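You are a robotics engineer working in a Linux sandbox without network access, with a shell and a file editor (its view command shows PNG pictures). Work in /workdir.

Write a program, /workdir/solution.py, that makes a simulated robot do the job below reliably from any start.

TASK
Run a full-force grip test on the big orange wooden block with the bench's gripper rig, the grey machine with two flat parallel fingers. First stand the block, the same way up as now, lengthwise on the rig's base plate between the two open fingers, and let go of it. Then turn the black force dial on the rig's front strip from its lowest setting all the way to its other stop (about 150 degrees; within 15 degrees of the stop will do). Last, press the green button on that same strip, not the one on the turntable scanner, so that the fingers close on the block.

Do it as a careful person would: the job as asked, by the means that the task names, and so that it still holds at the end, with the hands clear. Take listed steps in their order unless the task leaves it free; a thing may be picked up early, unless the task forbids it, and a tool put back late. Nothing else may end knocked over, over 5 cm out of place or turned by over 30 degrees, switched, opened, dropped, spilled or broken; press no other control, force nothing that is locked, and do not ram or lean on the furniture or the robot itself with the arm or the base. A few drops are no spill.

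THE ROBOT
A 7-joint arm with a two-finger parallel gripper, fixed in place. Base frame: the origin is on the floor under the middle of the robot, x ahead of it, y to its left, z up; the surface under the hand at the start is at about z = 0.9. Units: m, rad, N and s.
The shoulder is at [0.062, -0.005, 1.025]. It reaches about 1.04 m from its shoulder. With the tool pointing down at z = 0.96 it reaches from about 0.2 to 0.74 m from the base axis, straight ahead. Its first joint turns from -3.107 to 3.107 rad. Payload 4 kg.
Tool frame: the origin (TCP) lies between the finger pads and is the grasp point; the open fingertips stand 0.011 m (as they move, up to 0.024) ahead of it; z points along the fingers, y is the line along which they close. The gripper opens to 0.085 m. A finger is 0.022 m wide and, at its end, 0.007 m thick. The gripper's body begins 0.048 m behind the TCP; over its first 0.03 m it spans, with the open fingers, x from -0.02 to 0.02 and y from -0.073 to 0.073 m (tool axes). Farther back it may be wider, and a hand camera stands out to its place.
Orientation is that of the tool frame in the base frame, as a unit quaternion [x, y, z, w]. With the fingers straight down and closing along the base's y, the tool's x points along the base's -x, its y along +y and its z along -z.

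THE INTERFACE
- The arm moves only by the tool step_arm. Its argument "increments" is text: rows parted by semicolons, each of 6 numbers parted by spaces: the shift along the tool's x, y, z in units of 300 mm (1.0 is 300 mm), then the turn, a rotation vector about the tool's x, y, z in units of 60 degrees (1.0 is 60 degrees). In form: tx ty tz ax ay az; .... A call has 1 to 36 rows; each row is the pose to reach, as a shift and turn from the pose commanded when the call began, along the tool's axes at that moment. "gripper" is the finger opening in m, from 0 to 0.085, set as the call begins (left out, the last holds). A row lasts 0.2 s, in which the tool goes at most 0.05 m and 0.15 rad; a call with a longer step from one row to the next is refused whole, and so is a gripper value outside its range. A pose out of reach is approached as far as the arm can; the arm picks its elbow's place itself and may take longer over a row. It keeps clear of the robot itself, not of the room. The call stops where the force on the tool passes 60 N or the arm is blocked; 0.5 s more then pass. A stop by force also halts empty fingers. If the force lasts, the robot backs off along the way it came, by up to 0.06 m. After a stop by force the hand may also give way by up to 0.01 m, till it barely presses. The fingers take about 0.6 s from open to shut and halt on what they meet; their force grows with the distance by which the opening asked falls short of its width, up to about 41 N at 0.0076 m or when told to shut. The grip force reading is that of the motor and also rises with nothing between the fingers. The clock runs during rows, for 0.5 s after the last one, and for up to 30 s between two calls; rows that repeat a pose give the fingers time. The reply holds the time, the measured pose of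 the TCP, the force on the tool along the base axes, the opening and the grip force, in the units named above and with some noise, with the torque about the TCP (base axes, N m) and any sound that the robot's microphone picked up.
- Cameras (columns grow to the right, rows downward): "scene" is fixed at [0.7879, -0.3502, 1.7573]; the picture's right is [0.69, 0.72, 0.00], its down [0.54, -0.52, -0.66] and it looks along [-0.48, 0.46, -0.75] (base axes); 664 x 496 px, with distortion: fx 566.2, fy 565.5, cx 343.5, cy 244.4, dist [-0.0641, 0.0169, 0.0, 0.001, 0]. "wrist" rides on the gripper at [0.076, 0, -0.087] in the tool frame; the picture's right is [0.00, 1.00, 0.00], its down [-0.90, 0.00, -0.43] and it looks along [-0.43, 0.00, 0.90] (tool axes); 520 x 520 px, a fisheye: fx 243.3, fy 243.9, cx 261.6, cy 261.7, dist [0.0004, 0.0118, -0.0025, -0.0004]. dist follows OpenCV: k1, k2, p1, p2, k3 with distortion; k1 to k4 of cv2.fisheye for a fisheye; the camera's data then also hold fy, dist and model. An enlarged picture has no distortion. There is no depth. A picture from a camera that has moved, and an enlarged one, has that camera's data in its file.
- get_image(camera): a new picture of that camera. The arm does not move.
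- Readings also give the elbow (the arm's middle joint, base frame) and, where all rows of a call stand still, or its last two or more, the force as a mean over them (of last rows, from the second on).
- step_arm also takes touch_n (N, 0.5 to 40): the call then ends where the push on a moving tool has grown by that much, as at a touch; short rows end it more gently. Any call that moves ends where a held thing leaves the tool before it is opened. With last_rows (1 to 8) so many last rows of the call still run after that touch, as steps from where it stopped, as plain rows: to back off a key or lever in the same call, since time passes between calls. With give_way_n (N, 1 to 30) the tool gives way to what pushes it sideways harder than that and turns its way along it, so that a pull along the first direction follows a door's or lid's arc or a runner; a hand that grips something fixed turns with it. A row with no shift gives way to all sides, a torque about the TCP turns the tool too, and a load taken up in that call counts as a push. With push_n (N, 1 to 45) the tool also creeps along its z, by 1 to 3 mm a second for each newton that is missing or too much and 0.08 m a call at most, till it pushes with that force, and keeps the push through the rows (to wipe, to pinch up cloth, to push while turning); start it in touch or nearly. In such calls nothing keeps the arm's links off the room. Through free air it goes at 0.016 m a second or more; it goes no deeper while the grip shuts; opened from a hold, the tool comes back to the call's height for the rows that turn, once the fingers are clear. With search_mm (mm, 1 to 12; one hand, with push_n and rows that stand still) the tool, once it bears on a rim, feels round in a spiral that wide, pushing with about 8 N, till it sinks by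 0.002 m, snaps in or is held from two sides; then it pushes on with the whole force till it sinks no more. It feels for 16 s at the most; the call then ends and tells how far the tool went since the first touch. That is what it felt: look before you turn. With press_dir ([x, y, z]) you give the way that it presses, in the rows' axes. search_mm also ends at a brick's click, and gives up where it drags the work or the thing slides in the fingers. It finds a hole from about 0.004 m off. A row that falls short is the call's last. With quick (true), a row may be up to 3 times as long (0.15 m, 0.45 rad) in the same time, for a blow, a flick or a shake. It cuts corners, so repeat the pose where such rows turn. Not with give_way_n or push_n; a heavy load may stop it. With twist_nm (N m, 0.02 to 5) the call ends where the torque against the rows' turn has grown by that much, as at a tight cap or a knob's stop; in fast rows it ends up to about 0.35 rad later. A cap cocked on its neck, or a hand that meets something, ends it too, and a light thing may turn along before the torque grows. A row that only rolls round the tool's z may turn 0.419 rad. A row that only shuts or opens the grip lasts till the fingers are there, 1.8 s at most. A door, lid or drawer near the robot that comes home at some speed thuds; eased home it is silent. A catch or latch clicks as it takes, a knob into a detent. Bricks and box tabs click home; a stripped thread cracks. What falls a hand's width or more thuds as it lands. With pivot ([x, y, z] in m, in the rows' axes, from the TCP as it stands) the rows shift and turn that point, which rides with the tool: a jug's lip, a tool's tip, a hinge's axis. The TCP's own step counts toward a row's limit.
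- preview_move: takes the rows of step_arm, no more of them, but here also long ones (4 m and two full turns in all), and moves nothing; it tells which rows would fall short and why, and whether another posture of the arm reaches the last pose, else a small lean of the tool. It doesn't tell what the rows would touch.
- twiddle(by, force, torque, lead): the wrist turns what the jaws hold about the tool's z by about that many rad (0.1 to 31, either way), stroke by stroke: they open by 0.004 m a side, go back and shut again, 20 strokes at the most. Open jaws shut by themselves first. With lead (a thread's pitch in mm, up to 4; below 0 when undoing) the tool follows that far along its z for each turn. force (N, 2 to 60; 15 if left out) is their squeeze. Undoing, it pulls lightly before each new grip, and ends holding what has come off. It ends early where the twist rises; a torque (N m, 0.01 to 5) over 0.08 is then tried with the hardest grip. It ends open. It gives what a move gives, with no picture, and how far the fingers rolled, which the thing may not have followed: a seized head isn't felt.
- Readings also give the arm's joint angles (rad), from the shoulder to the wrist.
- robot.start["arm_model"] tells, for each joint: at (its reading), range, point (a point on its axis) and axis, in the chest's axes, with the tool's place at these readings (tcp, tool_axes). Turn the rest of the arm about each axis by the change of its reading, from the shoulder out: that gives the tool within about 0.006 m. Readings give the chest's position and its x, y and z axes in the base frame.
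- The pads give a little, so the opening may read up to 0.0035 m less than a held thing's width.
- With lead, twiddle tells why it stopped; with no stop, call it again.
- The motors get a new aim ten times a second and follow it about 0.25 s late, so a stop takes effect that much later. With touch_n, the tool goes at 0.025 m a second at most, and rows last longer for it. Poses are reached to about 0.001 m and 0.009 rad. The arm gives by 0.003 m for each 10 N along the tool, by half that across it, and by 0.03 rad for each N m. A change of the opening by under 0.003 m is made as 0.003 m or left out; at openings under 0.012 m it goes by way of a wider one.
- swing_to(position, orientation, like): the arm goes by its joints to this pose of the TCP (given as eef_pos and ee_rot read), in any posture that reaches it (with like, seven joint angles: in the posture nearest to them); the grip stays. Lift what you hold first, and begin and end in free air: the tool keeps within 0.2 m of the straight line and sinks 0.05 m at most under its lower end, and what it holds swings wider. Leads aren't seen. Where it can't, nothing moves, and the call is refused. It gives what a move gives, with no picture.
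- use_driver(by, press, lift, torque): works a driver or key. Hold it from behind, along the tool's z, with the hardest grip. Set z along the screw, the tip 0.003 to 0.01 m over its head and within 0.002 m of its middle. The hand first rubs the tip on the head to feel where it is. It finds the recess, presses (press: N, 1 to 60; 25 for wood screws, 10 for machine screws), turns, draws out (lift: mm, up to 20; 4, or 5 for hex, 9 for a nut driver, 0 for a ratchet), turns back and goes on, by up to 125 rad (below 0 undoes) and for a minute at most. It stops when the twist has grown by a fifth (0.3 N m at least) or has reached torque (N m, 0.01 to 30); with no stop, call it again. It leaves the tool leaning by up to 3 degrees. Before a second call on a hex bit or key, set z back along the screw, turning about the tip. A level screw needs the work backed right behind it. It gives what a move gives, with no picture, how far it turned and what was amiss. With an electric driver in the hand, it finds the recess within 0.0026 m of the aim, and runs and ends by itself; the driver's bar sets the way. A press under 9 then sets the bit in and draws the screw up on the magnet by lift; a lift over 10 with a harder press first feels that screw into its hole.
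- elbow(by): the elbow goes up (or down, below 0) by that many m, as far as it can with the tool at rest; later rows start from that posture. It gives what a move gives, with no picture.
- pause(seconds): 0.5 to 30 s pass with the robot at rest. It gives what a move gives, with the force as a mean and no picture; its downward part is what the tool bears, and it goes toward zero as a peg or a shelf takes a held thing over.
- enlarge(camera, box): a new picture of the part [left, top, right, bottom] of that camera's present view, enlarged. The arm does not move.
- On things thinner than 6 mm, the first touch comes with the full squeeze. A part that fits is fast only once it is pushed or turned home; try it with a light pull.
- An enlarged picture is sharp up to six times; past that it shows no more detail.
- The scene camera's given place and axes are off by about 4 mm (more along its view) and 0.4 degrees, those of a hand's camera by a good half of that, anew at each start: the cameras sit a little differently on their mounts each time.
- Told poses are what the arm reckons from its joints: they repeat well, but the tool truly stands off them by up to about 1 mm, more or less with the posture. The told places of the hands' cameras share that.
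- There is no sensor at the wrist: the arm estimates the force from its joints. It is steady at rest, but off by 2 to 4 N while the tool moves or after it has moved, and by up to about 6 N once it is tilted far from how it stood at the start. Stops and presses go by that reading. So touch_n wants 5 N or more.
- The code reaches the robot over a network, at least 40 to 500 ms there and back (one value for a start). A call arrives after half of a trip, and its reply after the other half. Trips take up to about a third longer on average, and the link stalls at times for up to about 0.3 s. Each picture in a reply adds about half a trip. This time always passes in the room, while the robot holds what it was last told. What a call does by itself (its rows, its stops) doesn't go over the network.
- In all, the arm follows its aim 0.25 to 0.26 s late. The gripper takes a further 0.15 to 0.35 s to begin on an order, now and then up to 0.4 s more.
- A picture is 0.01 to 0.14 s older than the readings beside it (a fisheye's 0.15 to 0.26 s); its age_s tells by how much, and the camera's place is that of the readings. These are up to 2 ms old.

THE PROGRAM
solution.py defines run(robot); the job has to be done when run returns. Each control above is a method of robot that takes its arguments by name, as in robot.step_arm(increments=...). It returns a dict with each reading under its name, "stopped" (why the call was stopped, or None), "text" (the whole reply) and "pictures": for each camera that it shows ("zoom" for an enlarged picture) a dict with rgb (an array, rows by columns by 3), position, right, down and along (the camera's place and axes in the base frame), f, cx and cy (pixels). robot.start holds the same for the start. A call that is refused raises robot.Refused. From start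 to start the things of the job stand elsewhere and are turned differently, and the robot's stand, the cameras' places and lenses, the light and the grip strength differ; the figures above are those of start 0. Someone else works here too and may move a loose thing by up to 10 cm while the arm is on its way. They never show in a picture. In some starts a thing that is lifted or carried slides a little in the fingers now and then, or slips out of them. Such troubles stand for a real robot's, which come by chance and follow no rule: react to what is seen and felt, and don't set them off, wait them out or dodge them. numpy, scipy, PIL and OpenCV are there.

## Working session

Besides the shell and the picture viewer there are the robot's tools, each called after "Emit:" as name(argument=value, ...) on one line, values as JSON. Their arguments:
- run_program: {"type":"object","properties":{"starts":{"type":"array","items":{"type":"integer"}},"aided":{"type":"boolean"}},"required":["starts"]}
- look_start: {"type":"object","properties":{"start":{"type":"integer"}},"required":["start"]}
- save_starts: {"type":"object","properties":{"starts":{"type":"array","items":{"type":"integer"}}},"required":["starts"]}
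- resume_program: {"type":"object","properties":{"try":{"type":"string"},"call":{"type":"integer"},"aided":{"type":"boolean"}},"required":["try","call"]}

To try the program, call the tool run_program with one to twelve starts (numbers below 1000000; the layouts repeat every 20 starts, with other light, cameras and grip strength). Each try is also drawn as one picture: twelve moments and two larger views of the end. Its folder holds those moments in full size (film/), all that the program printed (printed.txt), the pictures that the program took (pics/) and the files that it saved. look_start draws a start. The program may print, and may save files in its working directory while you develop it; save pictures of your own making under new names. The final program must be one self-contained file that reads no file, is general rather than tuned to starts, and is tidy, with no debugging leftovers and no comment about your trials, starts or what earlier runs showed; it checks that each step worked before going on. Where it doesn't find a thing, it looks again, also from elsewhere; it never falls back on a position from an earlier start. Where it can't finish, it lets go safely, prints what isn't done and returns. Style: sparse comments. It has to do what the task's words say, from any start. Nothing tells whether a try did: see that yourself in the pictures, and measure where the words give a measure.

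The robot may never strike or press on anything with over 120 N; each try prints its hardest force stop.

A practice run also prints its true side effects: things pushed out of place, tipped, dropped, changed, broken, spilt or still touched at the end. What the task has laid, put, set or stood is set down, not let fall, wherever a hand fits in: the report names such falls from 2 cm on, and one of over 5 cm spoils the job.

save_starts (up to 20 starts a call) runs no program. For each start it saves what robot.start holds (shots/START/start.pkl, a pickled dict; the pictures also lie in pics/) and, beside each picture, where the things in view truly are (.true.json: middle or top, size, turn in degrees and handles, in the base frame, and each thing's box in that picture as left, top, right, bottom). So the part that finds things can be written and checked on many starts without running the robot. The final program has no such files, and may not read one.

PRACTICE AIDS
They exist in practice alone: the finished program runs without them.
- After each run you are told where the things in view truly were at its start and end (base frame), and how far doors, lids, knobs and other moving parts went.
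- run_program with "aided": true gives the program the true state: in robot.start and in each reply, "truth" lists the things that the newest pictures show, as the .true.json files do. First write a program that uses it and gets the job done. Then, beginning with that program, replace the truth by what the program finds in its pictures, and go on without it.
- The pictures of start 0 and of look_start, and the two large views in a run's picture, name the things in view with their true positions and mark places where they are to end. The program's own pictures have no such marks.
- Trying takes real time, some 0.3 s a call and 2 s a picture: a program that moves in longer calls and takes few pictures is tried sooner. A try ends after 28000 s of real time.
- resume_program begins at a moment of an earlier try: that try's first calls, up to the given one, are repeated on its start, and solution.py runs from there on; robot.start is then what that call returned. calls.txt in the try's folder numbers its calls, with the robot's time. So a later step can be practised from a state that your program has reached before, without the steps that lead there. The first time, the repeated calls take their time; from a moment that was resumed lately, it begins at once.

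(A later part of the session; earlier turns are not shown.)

View /tmp/a.png

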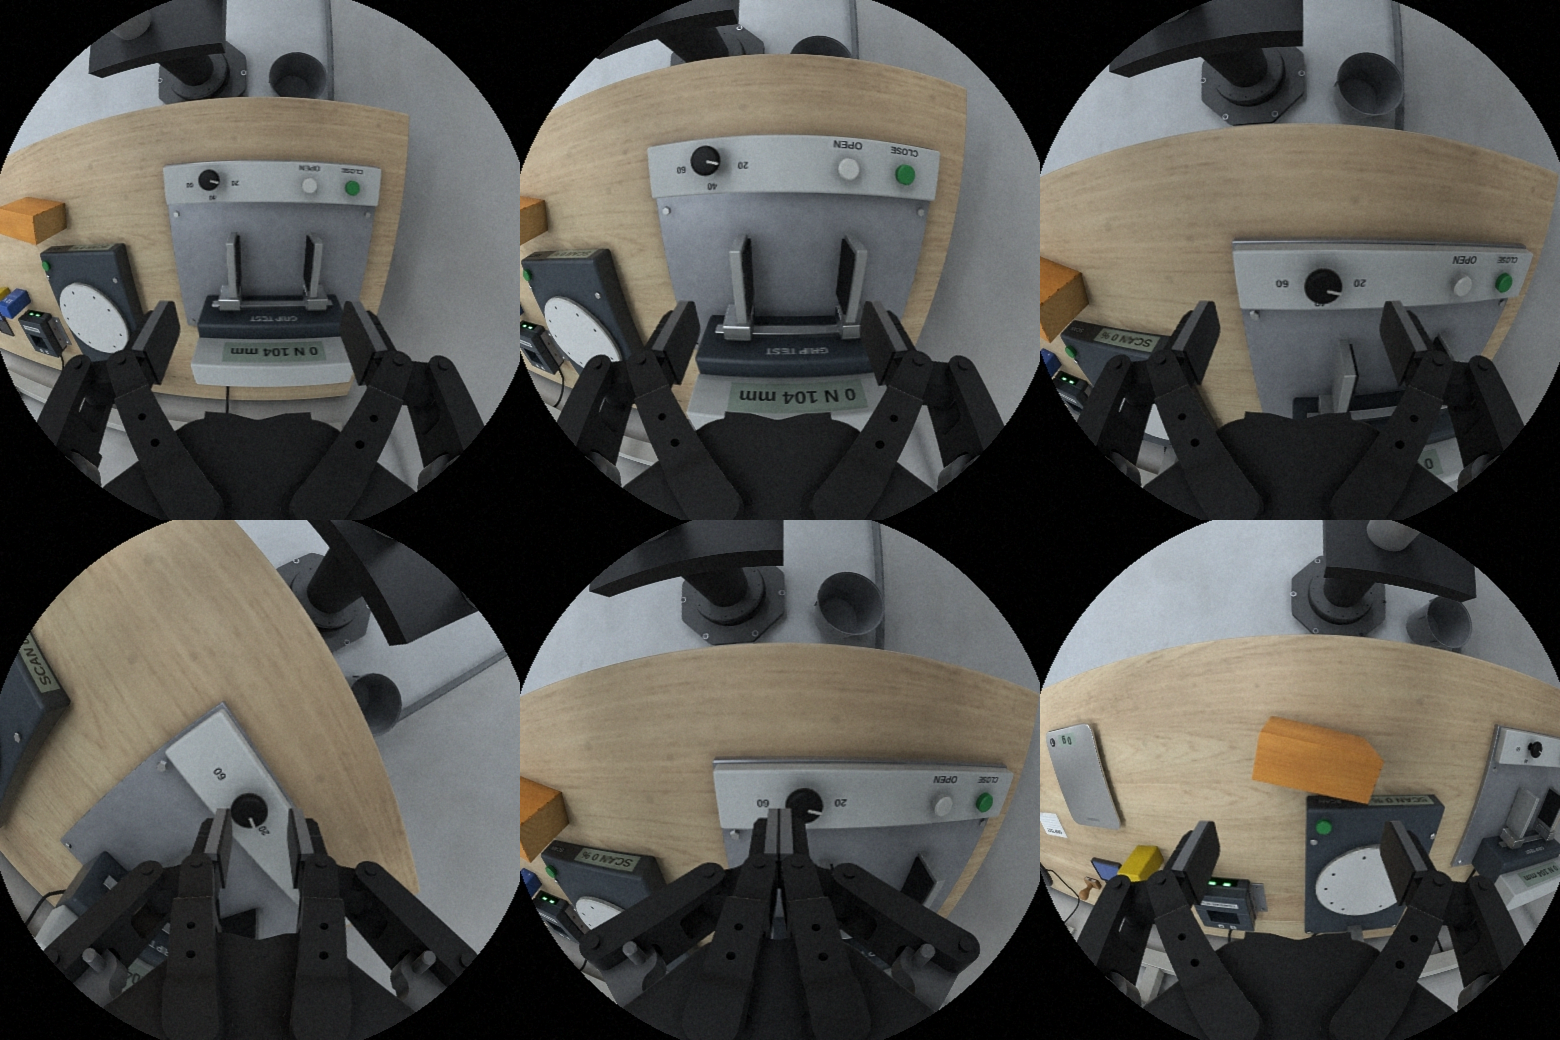

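View /tmp/b.png

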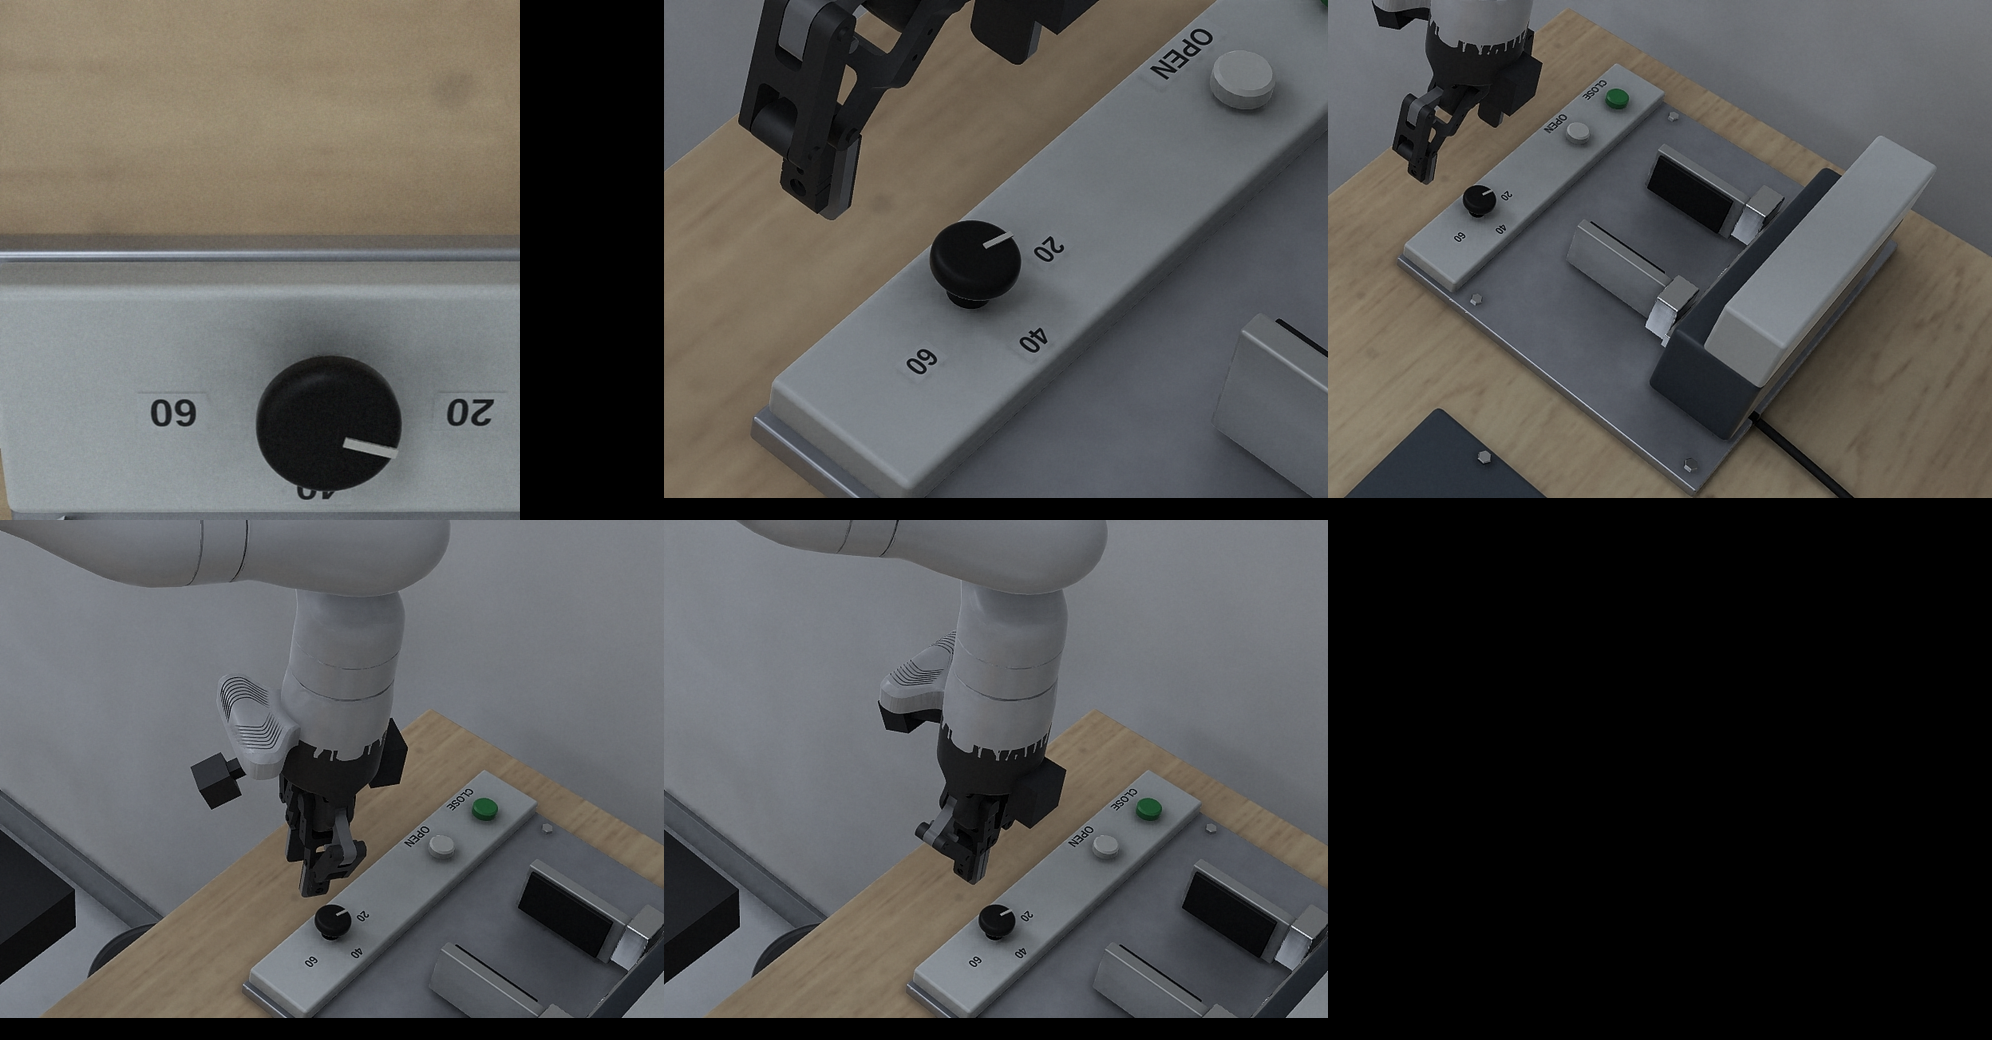

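```bash
cd /workdir; cat > geo.py <<'E'
import numpy as np,cv2,json
def load(f):
    d=json.load(open(f.replace('.png','.json'))); d={k:(np.array(v) if isinstance(v,list) else v) for k,v in d.items()}
    d['rgb']=cv2.imread(f)[...,::-1].copy(); return d
def project(p,P):
    P=np.asarray(P,float); q=(P-p['position'])@np.array([p['right'],p['down'],p['along']]).T
    x,y,z=q[...,0],q[...,1],q[...,2]; k=p.get('dist')
    if p.get('model')=='fisheye':
        r=np.hypot(x,y)+1e-12; t=np.arctan2(r,z); s=t*(1+k[0]*t**2+k[1]*t**4+k[2]*t**6+k[3]*t**8)/r; u,v=x*s,y*s
    else:
        u,v=x/z,y/z
        if k is not None:
            r=u*u+v*v; s=1+k[0]*r+k[1]*r*r+k[4]*r**3
            u,v=u*s+2*k[2]*u*v+k[3]*(r+2*u*u),v*s+k[2]*(r+2*v*v)+2*k[3]*u*v
    return np.stack([p['cx']+p['f']*u,p['cy']+p.get('fy',p['f'])*v],-1)
def rect(p,x0,x1,y0,y1,z,res):
    X,Y=np.meshgrid(np.arange(x1,x0,-res),np.arange(y1,y0,-res),indexing='ij')
    uv=project(p,np.stack([X,Y,X*0+z],-1)).astype(np.float32)
    return cv2.remap(p['rgb'],uv[...,0],uv[...,1],cv2.INTER_CUBIC)
E
python3 - <<'E'
from geo import *
bx,by=0.576,0.32
ims=[]
for f,z in (('004_wrist',0.93),('004_wrist',0.97),('002_wrist',0.93),('002_wrist',0.97),('010_zoom',0.93),('010_zoom',0.97)):
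    p=load(f'runs/002_start0/pics/{f}.png')
    im=rect(p,bx-0.16,bx+0.16,by-0.16,by+0.16,z,0.0005)[...,::-1].copy()
    im=np.clip(im*1.5,0,255).astype(np.uint8)
    for i in range(0,641,40):
        for j in range(0,641,40): cv2.circle(im,(i,j),1,(0,0,255) if i!=320 and j!=320 else (0,255,255),-1)
    ims.append(im)
cv2.imwrite('/tmp/a.png',np.vstack([np.hstack(ims[0::2]),np.hstack(ims[1::2])]))
E
```

```text
(no output)
```

View /tmp/a.png

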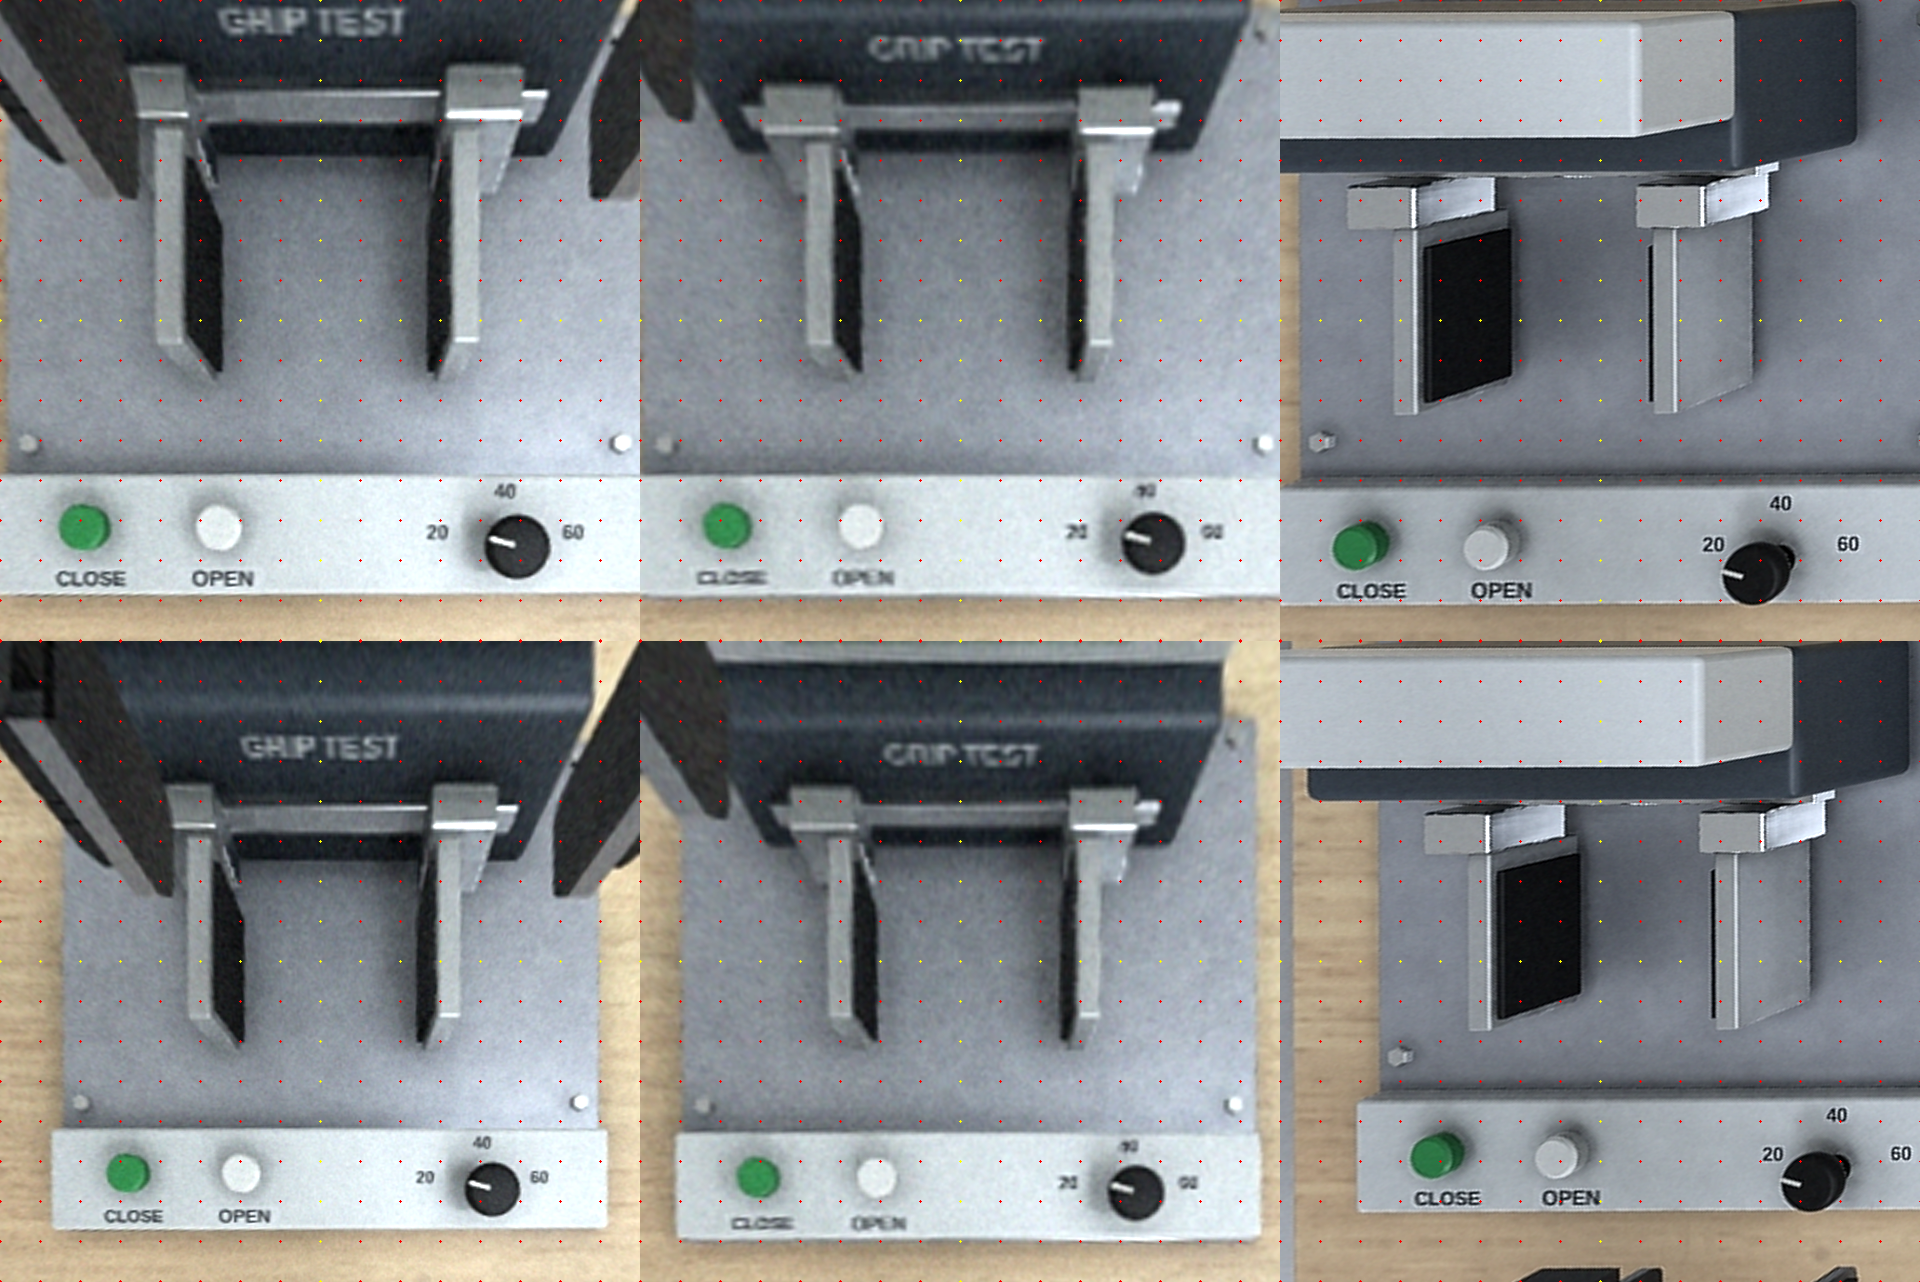

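```bash
cd /workdir; cat > solution.py <<'E'
import numpy as np, pickle
from scipy.spatial.transform import Rotation as Rot
D = np.radians
def down(yaw):
    return Rot.from_euler('z', yaw) * Rot.from_quat([0, 1, 0, 0])
def wrap(a, p=2*np.pi): return (a + p/2) % p - p/2

class Arm:
    def __init__(s, robot):
        s.r = robot; s.last = robot.start
    @property
    def p(s): return np.array(s.last['eef_pos'])
    @property
    def yaw(s):
        x = Rot.from_quat(s.last['ee_rot']).apply([-1, 0, 0]); y = np.arctan2(x[1], x[0])
        g = s.last['joint angles'][6] - np.pi + np.arctan2(s.p[1], s.p[0] - 0.06)
        return g + wrap(y - g)
    def go(s, p=None, yaw=None, step=0.04, turn=0.13, hold=1, tag='', **kw):
        p0, y0 = s.p, s.yaw
        p = p0 if p is None else np.array(p, float); yaw = y0 if yaw is None else yaw
        Ri = Rot.from_quat(s.last['ee_rot']).inv()
        n = max(1, int(np.ceil(max(np.linalg.norm(p - p0) / step, abs(yaw - y0) / turn))))
        if n > 34 or abs(yaw - y0) > 3:
            s.go((p + p0) / 2, (yaw + y0) / 2, step, turn, 0, **kw)
            return s.go(p, yaw, step, turn, hold, tag, **kw)
        rows = [np.r_[Ri.apply(p - p0) * i / n / 0.3, (Ri * down(y0 + (yaw - y0) * i / n)).as_rotvec() / (np.pi / 3)] for i in range(1, n + 1)]
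        rows += [rows[-1]] * hold
        s.last = L = s.r.step_arm(increments='; '.join(' '.join('%.5f' % v for v in r) for r in rows), **kw)
        extra = [l for l in L['text'].split('\n') if l.split(':')[0] not in ('time_s','eef_pos','ee_rot','wrist_force','ft_torque','gripper_width','grip_force','joint angles','elbow','chest position','chest axes') and not l.startswith('joints allow')]
        print(tag, L['time_s'], 'err', np.round((s.p - p) * 1000, 1), 'p', s.p, 'yaw %.1f/%.1f' % (np.degrees(s.yaw), np.degrees(yaw)), 'F', L['wrist_force'], 'T', L['ft_torque'][2], 'w', L['gripper_width'], L['grip_force'], 'q', np.round(L['joint angles'], 1), L['stopped'], extra)
        return L

def run(robot):
    a = Arm(robot)
    T = {t['name']: t for t in robot.start['truth']}
    def shot(c='wrist'):
        r = robot.get_image(camera=c); T.update({t['name']: t for t in r['truth']})
        b = T['wooden block']; print('    block', b['centre'], b['yaw'], b['tilt'], 'dial', T['grip force dial']['now'], 'finger', T.get('gripper finger', {}).get('now'))
    shot()
    dial = np.array(T['grip force dial']['centre']); bed = dial + [0.115, 0.09, -0.033]; btn = dial + [0.01, 0.205, -0.004]
    a.go([bed[0] - 0.07, bed[1], 1.10], 0, tag='rig'); shot()
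    def gy():
        b = np.array(T['wooden block']['centre']); az = np.arctan2(b[1], b[0] - 0.06)
        return b, az - D(110) + wrap(D(T['wooden block']['yaw']) - az + D(110), np.pi)
    for k in range(4):
        b, y = gy()
        a.go([b[0], b[1], 1.06], y, tag='hover'); shot()
        if np.linalg.norm(gy()[0] - b) < 0.003: break
    a.go([b[0], b[1], 0.963], y, touch_n=10, tag='down'); shot()
    a.go(gripper=0, hold=4, tag='grip'); shot()
    a.go([b[0], b[1], 1.045], y, step=0.02, tag='lift'); shot()
    m = np.array([bed[0] - 0.05, bed[1], 1.045]); p0 = a.p
    a.go((p0 + m) / 2, y / 2, step=0.025, turn=0.1, tag='carry'); shot()
    a.go(m, 0, step=0.025, turn=0.1, tag='carry'); shot()
    if a.last['gripper_width'] < 0.04:
        shot('scene'); return
    a.go([bed[0], bed[1], 1.02], 0, step=0.02, tag='over'); shot()
    a.go([bed[0], bed[1], 0.965], 0, step=0.003, touch_n=6, tag='set'); shot()
    a.go(gripper=0.075, hold=3, tag='open'); shot()
    a.go([bed[0] - 0.01, bed[1], 1.045], 0, step=0.02, tag='up'); shot()
    a.go([dial[0], dial[1], 1.045], D(10), gripper=0.05, tag='dial'); 
    a.go([dial[0], dial[1], 1.0], D(10), tag='dial'); shot()
    robot.enlarge(camera='wrist', box=[200, 200, 320, 320])
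    a.go([dial[0], dial[1], 0.959], D(10), touch_n=8, tag='dialdown'); shot()
    a.go(gripper=0.024, hold=4, tag='dialgrip'); shot()
    for yy in (-30, -70, -110, -135, -150, -160):
        a.go([dial[0], dial[1], 0.959], D(yy), turn=0.07, twist_nm=0.4, tag='turn'); shot()
        if a.last['stopped']: break
    a.go(gripper=0.05, hold=3, tag='open')
    a.go([dial[0], dial[1], 1.03], tag='up'); shot()
    a.go([dial[0], dial[1], 1.03], 0, tag='up');
    a.go([dial[0], dial[1], 1.0], 0, tag='up'); shot()
    robot.enlarge(camera='wrist', box=[200, 200, 320, 320])
    a.go([dial[0], dial[1], 1.05], 0, tag='up');
    a.go([btn[0], btn[1], 1.05], 0, tag='btn');
    a.go([btn[0], btn[1], 1.0], 0, tag='btn'); shot()
    a.go([btn[0], btn[1], 0.972], 0, gripper=0, hold=3, tag='btn'); shot()
    for z in (0.966, 0.964, 0.962, 0.960, 0.958):
        a.go([btn[0], btn[1], z], 0, hold=2, tag='press'); shot()
        if a.last['wrist_force'][2] > 15: break
    a.go([btn[0], btn[1], 1.05], 0, tag='up'); shot()
    a.go([bed[0] - 0.05, bed[1], 1.08], 0, gripper=0.085, tag='end'); shot()
E
```

```text
(no output)
```

Emit:
run_program(starts=[0], aided=true)

```text
start 0: the program ran to its end; ended at 105 s after 68 calls; force stops 0; side effects: none; picture: runs/003_start0/film.png
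truly, at the start (base frame, m): wooden block middle [0.488, -0.159, 0.946], turned -103.0 degrees; gripper test bed top [0.576, 0.32, 0.912], turned 180.0 degrees; grip force dial middle [0.461, 0.23, 0.945], turned to -75.0 degrees (shut -75.0, open 75.0); close button middle [0.471, 0.435, 0.936], slid to -0.0 (shut 0.0, open 0.004); open button middle [0.471, 0.37, 0.936], slid to -0.0 (shut 0.0, open 0.004); gripper finger middle [0.608, 0.257, 0.947], slid to 0.0 (shut 0.0, open 0.05); gripper finger middle [0.608, 0.383, 0.947], slid to 0.0 (shut 0.0, open 0.05)
truly, at the end (base frame, m): wooden block middle [0.576, 0.32, 0.959], turned 0.0 degrees; grip force dial middle [0.461, 0.23, 0.945], turned to 73.8 degrees (shut -75.0, open 75.0); close button middle [0.471, 0.435, 0.936], slid to -0.0 (shut 0.0, open 0.004); gripper finger middle [0.608, 0.358, 0.947], slid to 0.0245 (shut 0.0, open 0.05); gripper finger middle [0.608, 0.281, 0.947], slid to 0.0245 (shut 0.0, open 0.05); open button middle [0.471, 0.37, 0.936], slid to -0.0 (shut 0.0, open 0.004); black mains lead middle [0.91, 0.222, 0.919]; scanner turntable middle [0.721, -0.06, 0.952], turned to 0.0 degrees (shut 0.0, open 360.0)
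truly, parts that move: grip force dial turns from -75 (shut) to 75 (open) degrees: -75 at the start, -75 to 73.8 on the way, 73.8 at the end; close button slides from 0 (shut) to 4 (open) mm: -0 at the start, -0 to 4 on the way, -0 at the end; open button slides from 0 (shut) to 4 (open) mm: -0 at the start, -0 to -0 on the way, -0 at the end; gripper finger slides from 0 (shut) to 50 (open) mm: 0 at the start, 0 to 24.5 on the way, 24.5 at the end; left workbench drawer slides from 0 (shut) to 465 (open) mm: 0 at the start, 0 to 0 on the way, 0 at the end; scan button slides from 0 (shut) to 4 (open) mm: -0 at the start, -0 to -0 on the way, -0 at the end; scanner turntable turns from 0 (shut) to 360 (open) degrees: 0 at the start, 0 to 0 on the way, 0 at the end
6, 0.32, 0.958] 0.0 0 dial 73.8 finger 0.0
up 81.5 err [-0.8  0.3  0.3] p [0.4602 0.2303 1.0503] yaw 0.3/0.0 F [-0.2, -1.9, -1.9] T 0.07 w 0.0499 0.1 q [ 0.4  0.4 -0.2  1.4  0.1  1.4  2.5] None []
btn 83.8 err [ 0.7  0.  -1. ] p [0.4717 0.435  1.049 ] yaw -0.3/0.0 F [0.1, -3.4, -0.8] T -0.02 w 0.0499 0.1 q [ 0.7  0.8 -0.3  0.7  0.2  1.7  2.2] None []
btn 85.3 err [ 0.3 -0.6  0.7] p [0.4713 0.4344 1.0007] yaw 0.3/0.0 F [1.0, -2.1, -0.2] T -0.09 w 0.0505 0.0 q [ 0.7  0.8 -0.2  0.9  0.2  1.5  2.2] None []
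    block [0.576, 0.32, 0.958] 0.0 0 dial 73.8 finger 0.0
btn 88.1 err [-0.3  0.6  0. ] p [0.4707 0.4356 0.972 ] yaw -0.2/0.0 F [-0.1, -2.1, 0.0] T -0.1 w 0.0 32.8 q [ 0.7  0.8 -0.2  1.   0.2  1.4  2.2] None ['mean force: [0.16, -1.94, -0.16]']
    block [0.576, 0.32, 0.958] 0.0 0 dial 73.8 finger 0.0
press 90.4 err [ 0.6 -0.2  0.1] p [0.4716 0.4348 0.9661] yaw -0.2/0.0 F [-0.6, -1.8, 0.9] T 0.16 w 0.0 32.5 q [ 0.7  0.8 -0.2  1.   0.2  1.4  2.2] None ['mean force: [-0.48, -1.8, 0.8]']
    block [0.576, 0.32, 0.958] 0.0 0 dial 73.8 finger 0.0
press 92.6 err [-0.1  0.1 -0.1] p [0.4709 0.4351 0.9639] yaw 0.3/0.0 F [-1.8, -3.2, 1.7] T 0.03 w 0.0 31.1 q [ 0.7  0.8 -0.2  1.   0.2  1.4  2.2] None ['mean force: [-1.55, -2.72, 1.29]']
    block [0.576, 0.32, 0.958] 0.0 0 dial 73.8 finger 0.0
press 94.7 err [-0.3 -0.1  0.2] p [0.4707 0.4349 0.9622] yaw -0.2/0.0 F [-1.2, -2.7, 2.5] T 0.04 w 0.0 31.0 q [ 0.7  0.8 -0.2  1.   0.2  1.4  2.2] None ['mean force: [-1.18, -2.81, 2.28]', 'heard: click']
    block [0.576, 0.32, 0.959] 0.0 0 dial 73.8 finger 0.0245
press 96.8 err [-0.1  0.   1.1] p [0.4709 0.435  0.9611] yaw 0.3/0.0 F [-1.8, -2.3, 3.9] T 0.12 w 0.0 31.0 q [ 0.7  0.8 -0.2  1.   0.2  1.4  2.2] None ['mean force: [-1.61, -2.71, 3.56]']
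    block [0.576, 0.32, 0.959] 0.0 0 dial 73.8 finger 0.0245
press 99.0 err [-0.1  0.2  3. ] p [0.4709 0.4352 0.961 ] yaw -0.1/0.0 F [-3.0, -2.8, 8.3] T 0.09 w 0.0 30.7 q [ 0.7  0.8 -0.2  1.   0.2  1.4  2.2] None ['mean force: [-3.09, -2.87, 8.13]']
    block [0.576, 0.32, 0.959] 0.0 0 dial 73.8 finger 0.0245
up 101.2 err [ 0.1 -0.5 -4.3] p [0.4711 0.4345 1.0457] yaw -0.1/0.0 F [-1.2, -1.4, 1.9] T -0.09 w 0.0 32.9 q [ 0.7  0.8 -0.2  0.8  0.2  1.6  2.2] None []
    block [0.576, 0.32, 0.959] 0.0 0 dial 73.8 finger 0.0245
end 103.9 err [ 0.2 -0.3  0.7] p [0.5262 0.3197 1.0807] yaw 0.0/0.0 F [-0.2, -1.1, -1.2] T -0.37 w 0.0847 0.2 q [ 0.5  0.7 -0.3  0.8  0.2  1.7  2.5] None []
    block [0.576, 0.32, 0.959] 0.0 0 dial 73.8 finger 0.0245
```

```bash
cd /workdir; cat $(ls -d runs/* | tail -1)/printed.txt
```

```text
    block [0.488, -0.159, 0.946] -103.0 0 dial -75.0 finger 0.0
rig 2.7 err [-0.2  0.3  0. ] p [0.5058 0.3203 1.1   ] yaw -0.1/0.0 F [0.7, -2.0, -1.0] T -0.05 w 0.0853 0.0 q [ 0.5  0.6 -0.3  0.9  0.2  1.7  2.4] None []
    block [0.488, -0.159, 0.946] -103.0 0 dial -75.0 finger 0.0
hover 7.3 err [ 1.2 -0.6 -0.3] p [ 0.4892 -0.1596  1.0597] yaw -103.0/-103.0 F [-1.5, -0.7, -2.2] T -0.08 w 0.0853 0.1 q [-0.2  0.4  0.3  1.4 -0.1  1.4  1.8] None []
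    block [0.488, -0.159, 0.946] -103.0 0 dial -75.0 finger 0.0
down 13.0 err [0.1 0.3 0.6] p [ 0.4881 -0.1587  0.9636] yaw -102.9/-103.0 F [-1.6, -0.3, 1.7] T 0.11 w 0.0853 0.0 q [-0.2  0.4  0.2  1.6 -0.1  1.1  1.8] None []
    block [0.488, -0.159, 0.946] -103.0 0 dial -75.0 finger 0.0
grip 16.1 err [ 0.5 -0.1  0.6] p [ 0.4886 -0.1588  0.9642] yaw -102.9/-102.9 F [-1.2, -0.2, 3.6] T 0.15 w 0.056 40.4 q [-0.2  0.4  0.2  1.6 -0.1  1.1  1.8] None ['mean force: [-1.23, -0.38, 3.07]']
    block [0.488, -0.159, 0.946] -103.0 0 dial -75.0 finger 0.0
lift 18.9 err [-0.1  0.1 -0.6] p [ 0.4879 -0.1589  1.0444] yaw -102.9/-103.0 F [-1.3, -1.5, -6.8] T -0.02 w 0.056 40.0 q [-0.2  0.4  0.2  1.4 -0.1  1.4  1.8] None []
    block [0.487, -0.159, 1.027] -103.0 1 dial -75.0 finger 0.0
carry 22.8 err [ 0.3 -0.1 -0.1] p [0.5073 0.0804 1.0446] yaw -51.7/-51.5 F [-1.1, -2.0, -5.8] T 0.03 w 0.056 40.0 q [ 0.1  0.4 -0.   1.4  0.   1.4  2.1] None []
    block [0.507, 0.08, 1.027] -52.0 1 dial -75.0 finger 0.0
carry 26.5 err [-0.8  0.2 -1.2] p [0.5252 0.3202 1.0438] yaw 0.1/0.0 F [-1.9, -1.3, -3.6] T -0.12 w 0.056 40.1 q [ 0.5  0.7 -0.3  1.   0.2  1.5  2.4] None []
    block [0.526, 0.32, 1.026] 0.0 0 dial -75.0 finger 0.0
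over 28.9 err [ 0.5 -0.3 -0.6] p [0.5765 0.3197 1.0194] yaw -0.0/0.0 F [-1.6, -1.6, -3.6] T 0.04 w 0.056 40.1 q [ 0.5  0.8 -0.3  0.8  0.2  1.6  2.5] None []
    block [0.576, 0.319, 1.002] 0.0 1 dial -75.0 finger 0.0
set 34.1 err [ 0.6  0.2 11.4] p [0.5766 0.3202 0.9764] yaw 0.1/0.0 F [-1.4, -2.1, -4.4] T 0.06 w 0.056 39.3 q [ 0.4  0.8 -0.3  0.9  0.2  1.4  2.5] stopped in row 18: the force on the tool changed by as much as was asked; the commanded pose now lies on the row's line, as far along as the tool got ["stopped in row 18: the force on the tool changed by as much as was asked; the commanded pose now lies on the row's line, as far along as the tool got"]
    block [0.577, 0.32, 0.959] 0.0 0 dial -75.0 finger 0.0
open 36.5 err [-0.9 -0.2 -0.5] p [0.5757 0.32   0.9759] yaw 0.1/0.1 F [-1.1, -2.3, -0.1] T -0.01 w 0.0748 0.0 q [ 0.4  0.8 -0.3  0.9  0.2  1.5  2.5] None ['mean force: [-1.07, -1.8, -0.48]']
    block [0.576, 0.32, 0.958] 0.0 0 dial -75.0 finger 0.0
up 39.0 err [-0.1  0.5  0.2] p [0.5659 0.3205 1.0452] yaw 0.1/0.0 F [0.2, -1.9, -1.7] T 0.06 w 0.0748 0.0 q [ 0.5  0.8 -0.3  0.8  0.2  1.6  2.5] None []
    block [0.576, 0.32, 0.958] 0.0 0 dial -75.0 finger 0.0
dial 41.5 err [-0.6 -0.4  0.3] p [0.4604 0.2296 1.0453] yaw 9.9/10.0 F [-0.3, -0.8, 0.5] T 0.08 w 0.0499 0.0 q [ 0.3  0.4 -0.4  1.4  0.1  1.4  2.7] None []
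dial 43.0 err [-0.1  0.6  0.2] p [0.4609 0.2306 1.0002] yaw 9.9/10.0 F [-0.5, -1.2, 0.0] T -0.01 w 0.0499 0.0 q [ 0.3  0.4 -0.4  1.5  0.2  1.3  2.7] None []
    block [0.576, 0.32, 0.958] 0.0 0 dial -75.0 finger 0.0
dialdown 47.0 err [ 0.2 -0.4 -0.2] p [0.4612 0.2296 0.9588] yaw 9.9/10.0 F [-1.6, -1.3, 0.5] T 0.11 w 0.0499 0.0 q [ 0.3  0.5 -0.3  1.6  0.2  1.1  2.6] None []
    block [0.576, 0.32, 0.958] 0.0 0 dial -75.0 finger 0.0
dialgrip 50.1 err [0.  0.2 0.3] p [0.4612 0.2298 0.9591] yaw 9.9/9.9 F [-1.3, -2.2, 0.1] T 0.01 w 0.0296 24.1 q [ 0.3  0.5 -0.3  1.6  0.2  1.1  2.7] None ['mean force: [-1.47, -1.95, 0.31]']
    block [0.576, 0.32, 0.958] 0.0 0 dial -75.0 finger 0.0
turn 53.8 err [0.3 0.1 0. ] p [0.4613 0.2301 0.959 ] yaw -29.7/-30.0 F [-1.1, -2.3, 0.8] T 0.07 w 0.0296 24.3 q [ 0.4  0.5 -0.2  1.6  0.1  1.1  2. ] None []
    block [0.576, 0.32, 0.958] 0.0 0 dial -35.2 finger 0.0
turn 57.8 err [ 0.3  0.4 -0.2] p [0.4613 0.2304 0.9588] yaw -70.0/-70.0 F [2.5, 0.5, 0.9] T 0.04 w 0.0296 24.5 q [0.5 0.4 0.  1.6 0.  1.1 1.4] None ['heard: click']
    block [0.576, 0.32, 0.958] 0.0 0 dial 5.2 finger 0.0
turn 61.5 err [ 0.6  0.3 -0.3] p [0.4616 0.2303 0.9587] yaw -110.2/-110.0 F [1.6, 0.2, 1.5] T -0.11 w 0.0296 24.4 q [ 0.6  0.4  0.1  1.6 -0.1  1.1  0.8] None []
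    block [0.576, 0.32, 0.958] 0.0 0 dial 45.5 finger 0.0
turn 65.2 err [ 0.7  0.2 -0.3] p [0.4617 0.2302 0.9587] yaw -135.0/-135.0 F [4.2, 0.8, -1.3] T -0.08 w 0.0296 24.4 q [ 0.7  0.4  0.2  1.6 -0.1  1.1  0.4] None []
    block [0.576, 0.32, 0.958] 0.0 0 dial 70.4 finger 0.0
turn 67.5 err [ 0.1 -0.6 -0.4] p [0.4611 0.2294 0.9586] yaw -142.4/-150.0 F [0.9, -1.0, -0.5] T -0.1 w 0.0296 19.8 q [ 0.7  0.4  0.3  1.6 -0.1  1.1  0.3] stopped in row 4: the torque grew by the amount asked; the commanded pose is now the measured one ['heard: click', 'stopped in row 4: the torque grew by the amount asked; the commanded pose is now the measured one']
    block [0.576, 0.32, 0.958] 0.0 0 dial 73.2 finger 0.0
open 69.9 err [0. 0. 0.] p [0.4611 0.2294 0.9586] yaw -141.9/-142.4 F [0.6, -0.9, -0.4] T -0.07 w 0.0505 0.0 q [ 0.7  0.4  0.3  1.6 -0.1  1.1  0.3] None ['mean force: [0.63, -0.93, -0.34]']
up 71.6 err [-0.2  0.4  0.6] p [0.4608 0.2304 1.0306] yaw -141.9/-141.9 F [-0.2, 0.4, -0.8] T -0.02 w 0.0499 0.0 q [ 0.7  0.4  0.3  1.4 -0.1  1.3  0.2] None []
    block [0.576, 0.32, 0.958] 0.0 0 dial 73.8 finger 0.0
up 77.4 err [-0.1 -0.1 -0.7] p [0.4609 0.2299 1.0293] yaw -0.1/0.0 F [0.3, -1.1, -0.7] T 0.05 w 0.0499 0.1 q [ 0.3  0.4 -0.3  1.4  0.1  1.3  2.5] None []
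up 78.7 err [0.3 0.3 0.4] p [0.4613 0.2303 1.0004] yaw -0.2/0.0 F [-0.9, -2.6, -1.1] T 0.06 w 0.0505 0.2 q [ 0.4  0.4 -0.2  1.5  0.1  1.2  2.5] None []
    block [0.576, 0.32, 0.958] 0.0 0 dial 73.8 finger 0.0
up 81.5 err [-0.8  0.3  0.3] p [0.4602 0.2303 1.0503] yaw 0.3/0.0 F [-0.2, -1.9, -1.9] T 0.07 w 0.0499 0.1 q [ 0.4  0.4 -0.2  1.4  0.1  1.4  2.5] None []
btn 83.8 err [ 0.7  0.  -1. ] p [0.4717 0.435  1.049 ] yaw -0.3/0.0 F [0.1, -3.4, -0.8] T -0.02 w 0.0499 0.1 q [ 0.7  0.8 -0.3  0.7  0.2  1.7  2.2] None []
btn 85.3 err [ 0.3 -0.6  0.7] p [0.4713 0.4344 1.0007] yaw 0.3/0.0 F [1.0, -2.1, -0.2] T -0.09 w 0.0505 0.0 q [ 0.7  0.8 -0.2  0.9  0.2  1.5  2.2] None []
    block [0.576, 0.32, 0.958] 0.0 0 dial 73.8 finger 0.0
btn 88.1 err [-0.3  0.6  0. ] p [0.4707 0.4356 0.972 ] yaw -0.2/0.0 F [-0.1, -2.1, 0.0] T -0.1 w 0.0 32.8 q [ 0.7  0.8 -0.2  1.   0.2  1.4  2.2] None ['mean force: [0.16, -1.94, -0.16]']
    block [0.576, 0.32, 0.958] 0.0 0 dial 73.8 finger 0.0
press 90.4 err [ 0.6 -0.2  0.1] p [0.4716 0.4348 0.9661] yaw -0.2/0.0 F [-0.6, -1.8, 0.9] T 0.16 w 0.0 32.5 q [ 0.7  0.8 -0.2  1.   0.2  1.4  2.2] None ['mean force: [-0.48, -1.8, 0.8]']
    block [0.576, 0.32, 0.958] 0.0 0 dial 73.8 finger 0.0
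press 92.6 err [-0.1  0.1 -0.1] p [0.4709 0.4351 0.9639] yaw 0.3/0.0 F [-1.8, -3.2, 1.7] T 0.03 w 0.0 31.1 q [ 0.7  0.8 -0.2  1.   0.2  1.4  2.2] None ['mean force: [-1.55, -2.72, 1.29]']
    block [0.576, 0.32, 0.958] 0.0 0 dial 73.8 finger 0.0
press 94.7 err [-0.3 -0.1  0.2] p [0.4707 0.4349 0.9622] yaw -0.2/0.0 F [-1.2, -2.7, 2.5] T 0.04 w 0.0 31.0 q [ 0.7  0.8 -0.2  1.   0.2  1.4  2.2] None ['mean force: [-1.18, -2.81, 2.28]', 'heard: click']
    block [0.576, 0.32, 0.959] 0.0 0 dial 73.8 finger 0.0245
press 96.8 err [-0.1  0.   1.1] p [0.4709 0.435  0.9611] yaw 0.3/0.0 F [-1.8, -2.3, 3.9] T 0.12 w 0.0 31.0 q [ 0.7  0.8 -0.2  1.   0.2  1.4  2.2] None ['mean force: [-1.61, -2.71, 3.56]']
    block [0.576, 0.32, 0.959] 0.0 0 dial 73.8 finger 0.0245
press 99.0 err [-0.1  0.2  3. ] p [0.4709 0.4352 0.961 ] yaw -0.1/0.0 F [-3.0, -2.8, 8.3] T 0.09 w 0.0 30.7 q [ 0.7  0.8 -0.2  1.   0.2  1.4  2.2] None ['mean force: [-3.09, -2.87, 8.13]']
    block [0.576, 0.32, 0.959] 0.0 0 dial 73.8 finger 0.0245
up 101.2 err [ 0.1 -0.5 -4.3] p [0.4711 0.4345 1.0457] yaw -0.1/0.0 F [-1.2, -1.4, 1.9] T -0.09 w 0.0 32.9 q [ 0.7  0.8 -0.2  0.8  0.2  1.6  2.2] None []
    block [0.576, 0.32, 0.959] 0.0 0 dial 73.8 finger 0.0245
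end 103.9 err [ 0.2 -0.3  0.7] p [0.5262 0.3197 1.0807] yaw 0.0/0.0 F [-0.2, -1.1, -1.2] T -0.37 w 0.0847 0.2 q [ 0.5  0.7 -0.3  0.8  0.2  1.7  2.5] None []
    block [0.576, 0.32, 0.959] 0.0 0 dial 73.8 finger 0.0245
```

```bash
cd /workdir; python3 - <<'E'
s=open('solution.py').read()
s=s.replace("D = np.radians\n","D = np.radians\n_f = open('log.txt', 'w')\n_p = print\ndef print(*a): _p(*a, file=_f, flush=True)\n")
s=s.replace("for yy in (-30, -70, -110, -135, -150, -160):","for yy in (-70, -160):")
s=s.replace("for z in (0.966, 0.964, 0.962, 0.960, 0.958):","for z in (0.958,):")
s=s.replace("        shot('scene'); return","        shot('scene'); a.go(a.p + [-0.08, -0.15, 0.06], 0, gripper=0.085); shot(); return")
open('solution.py','w').write(s)
E
```

```text
(no output)
```

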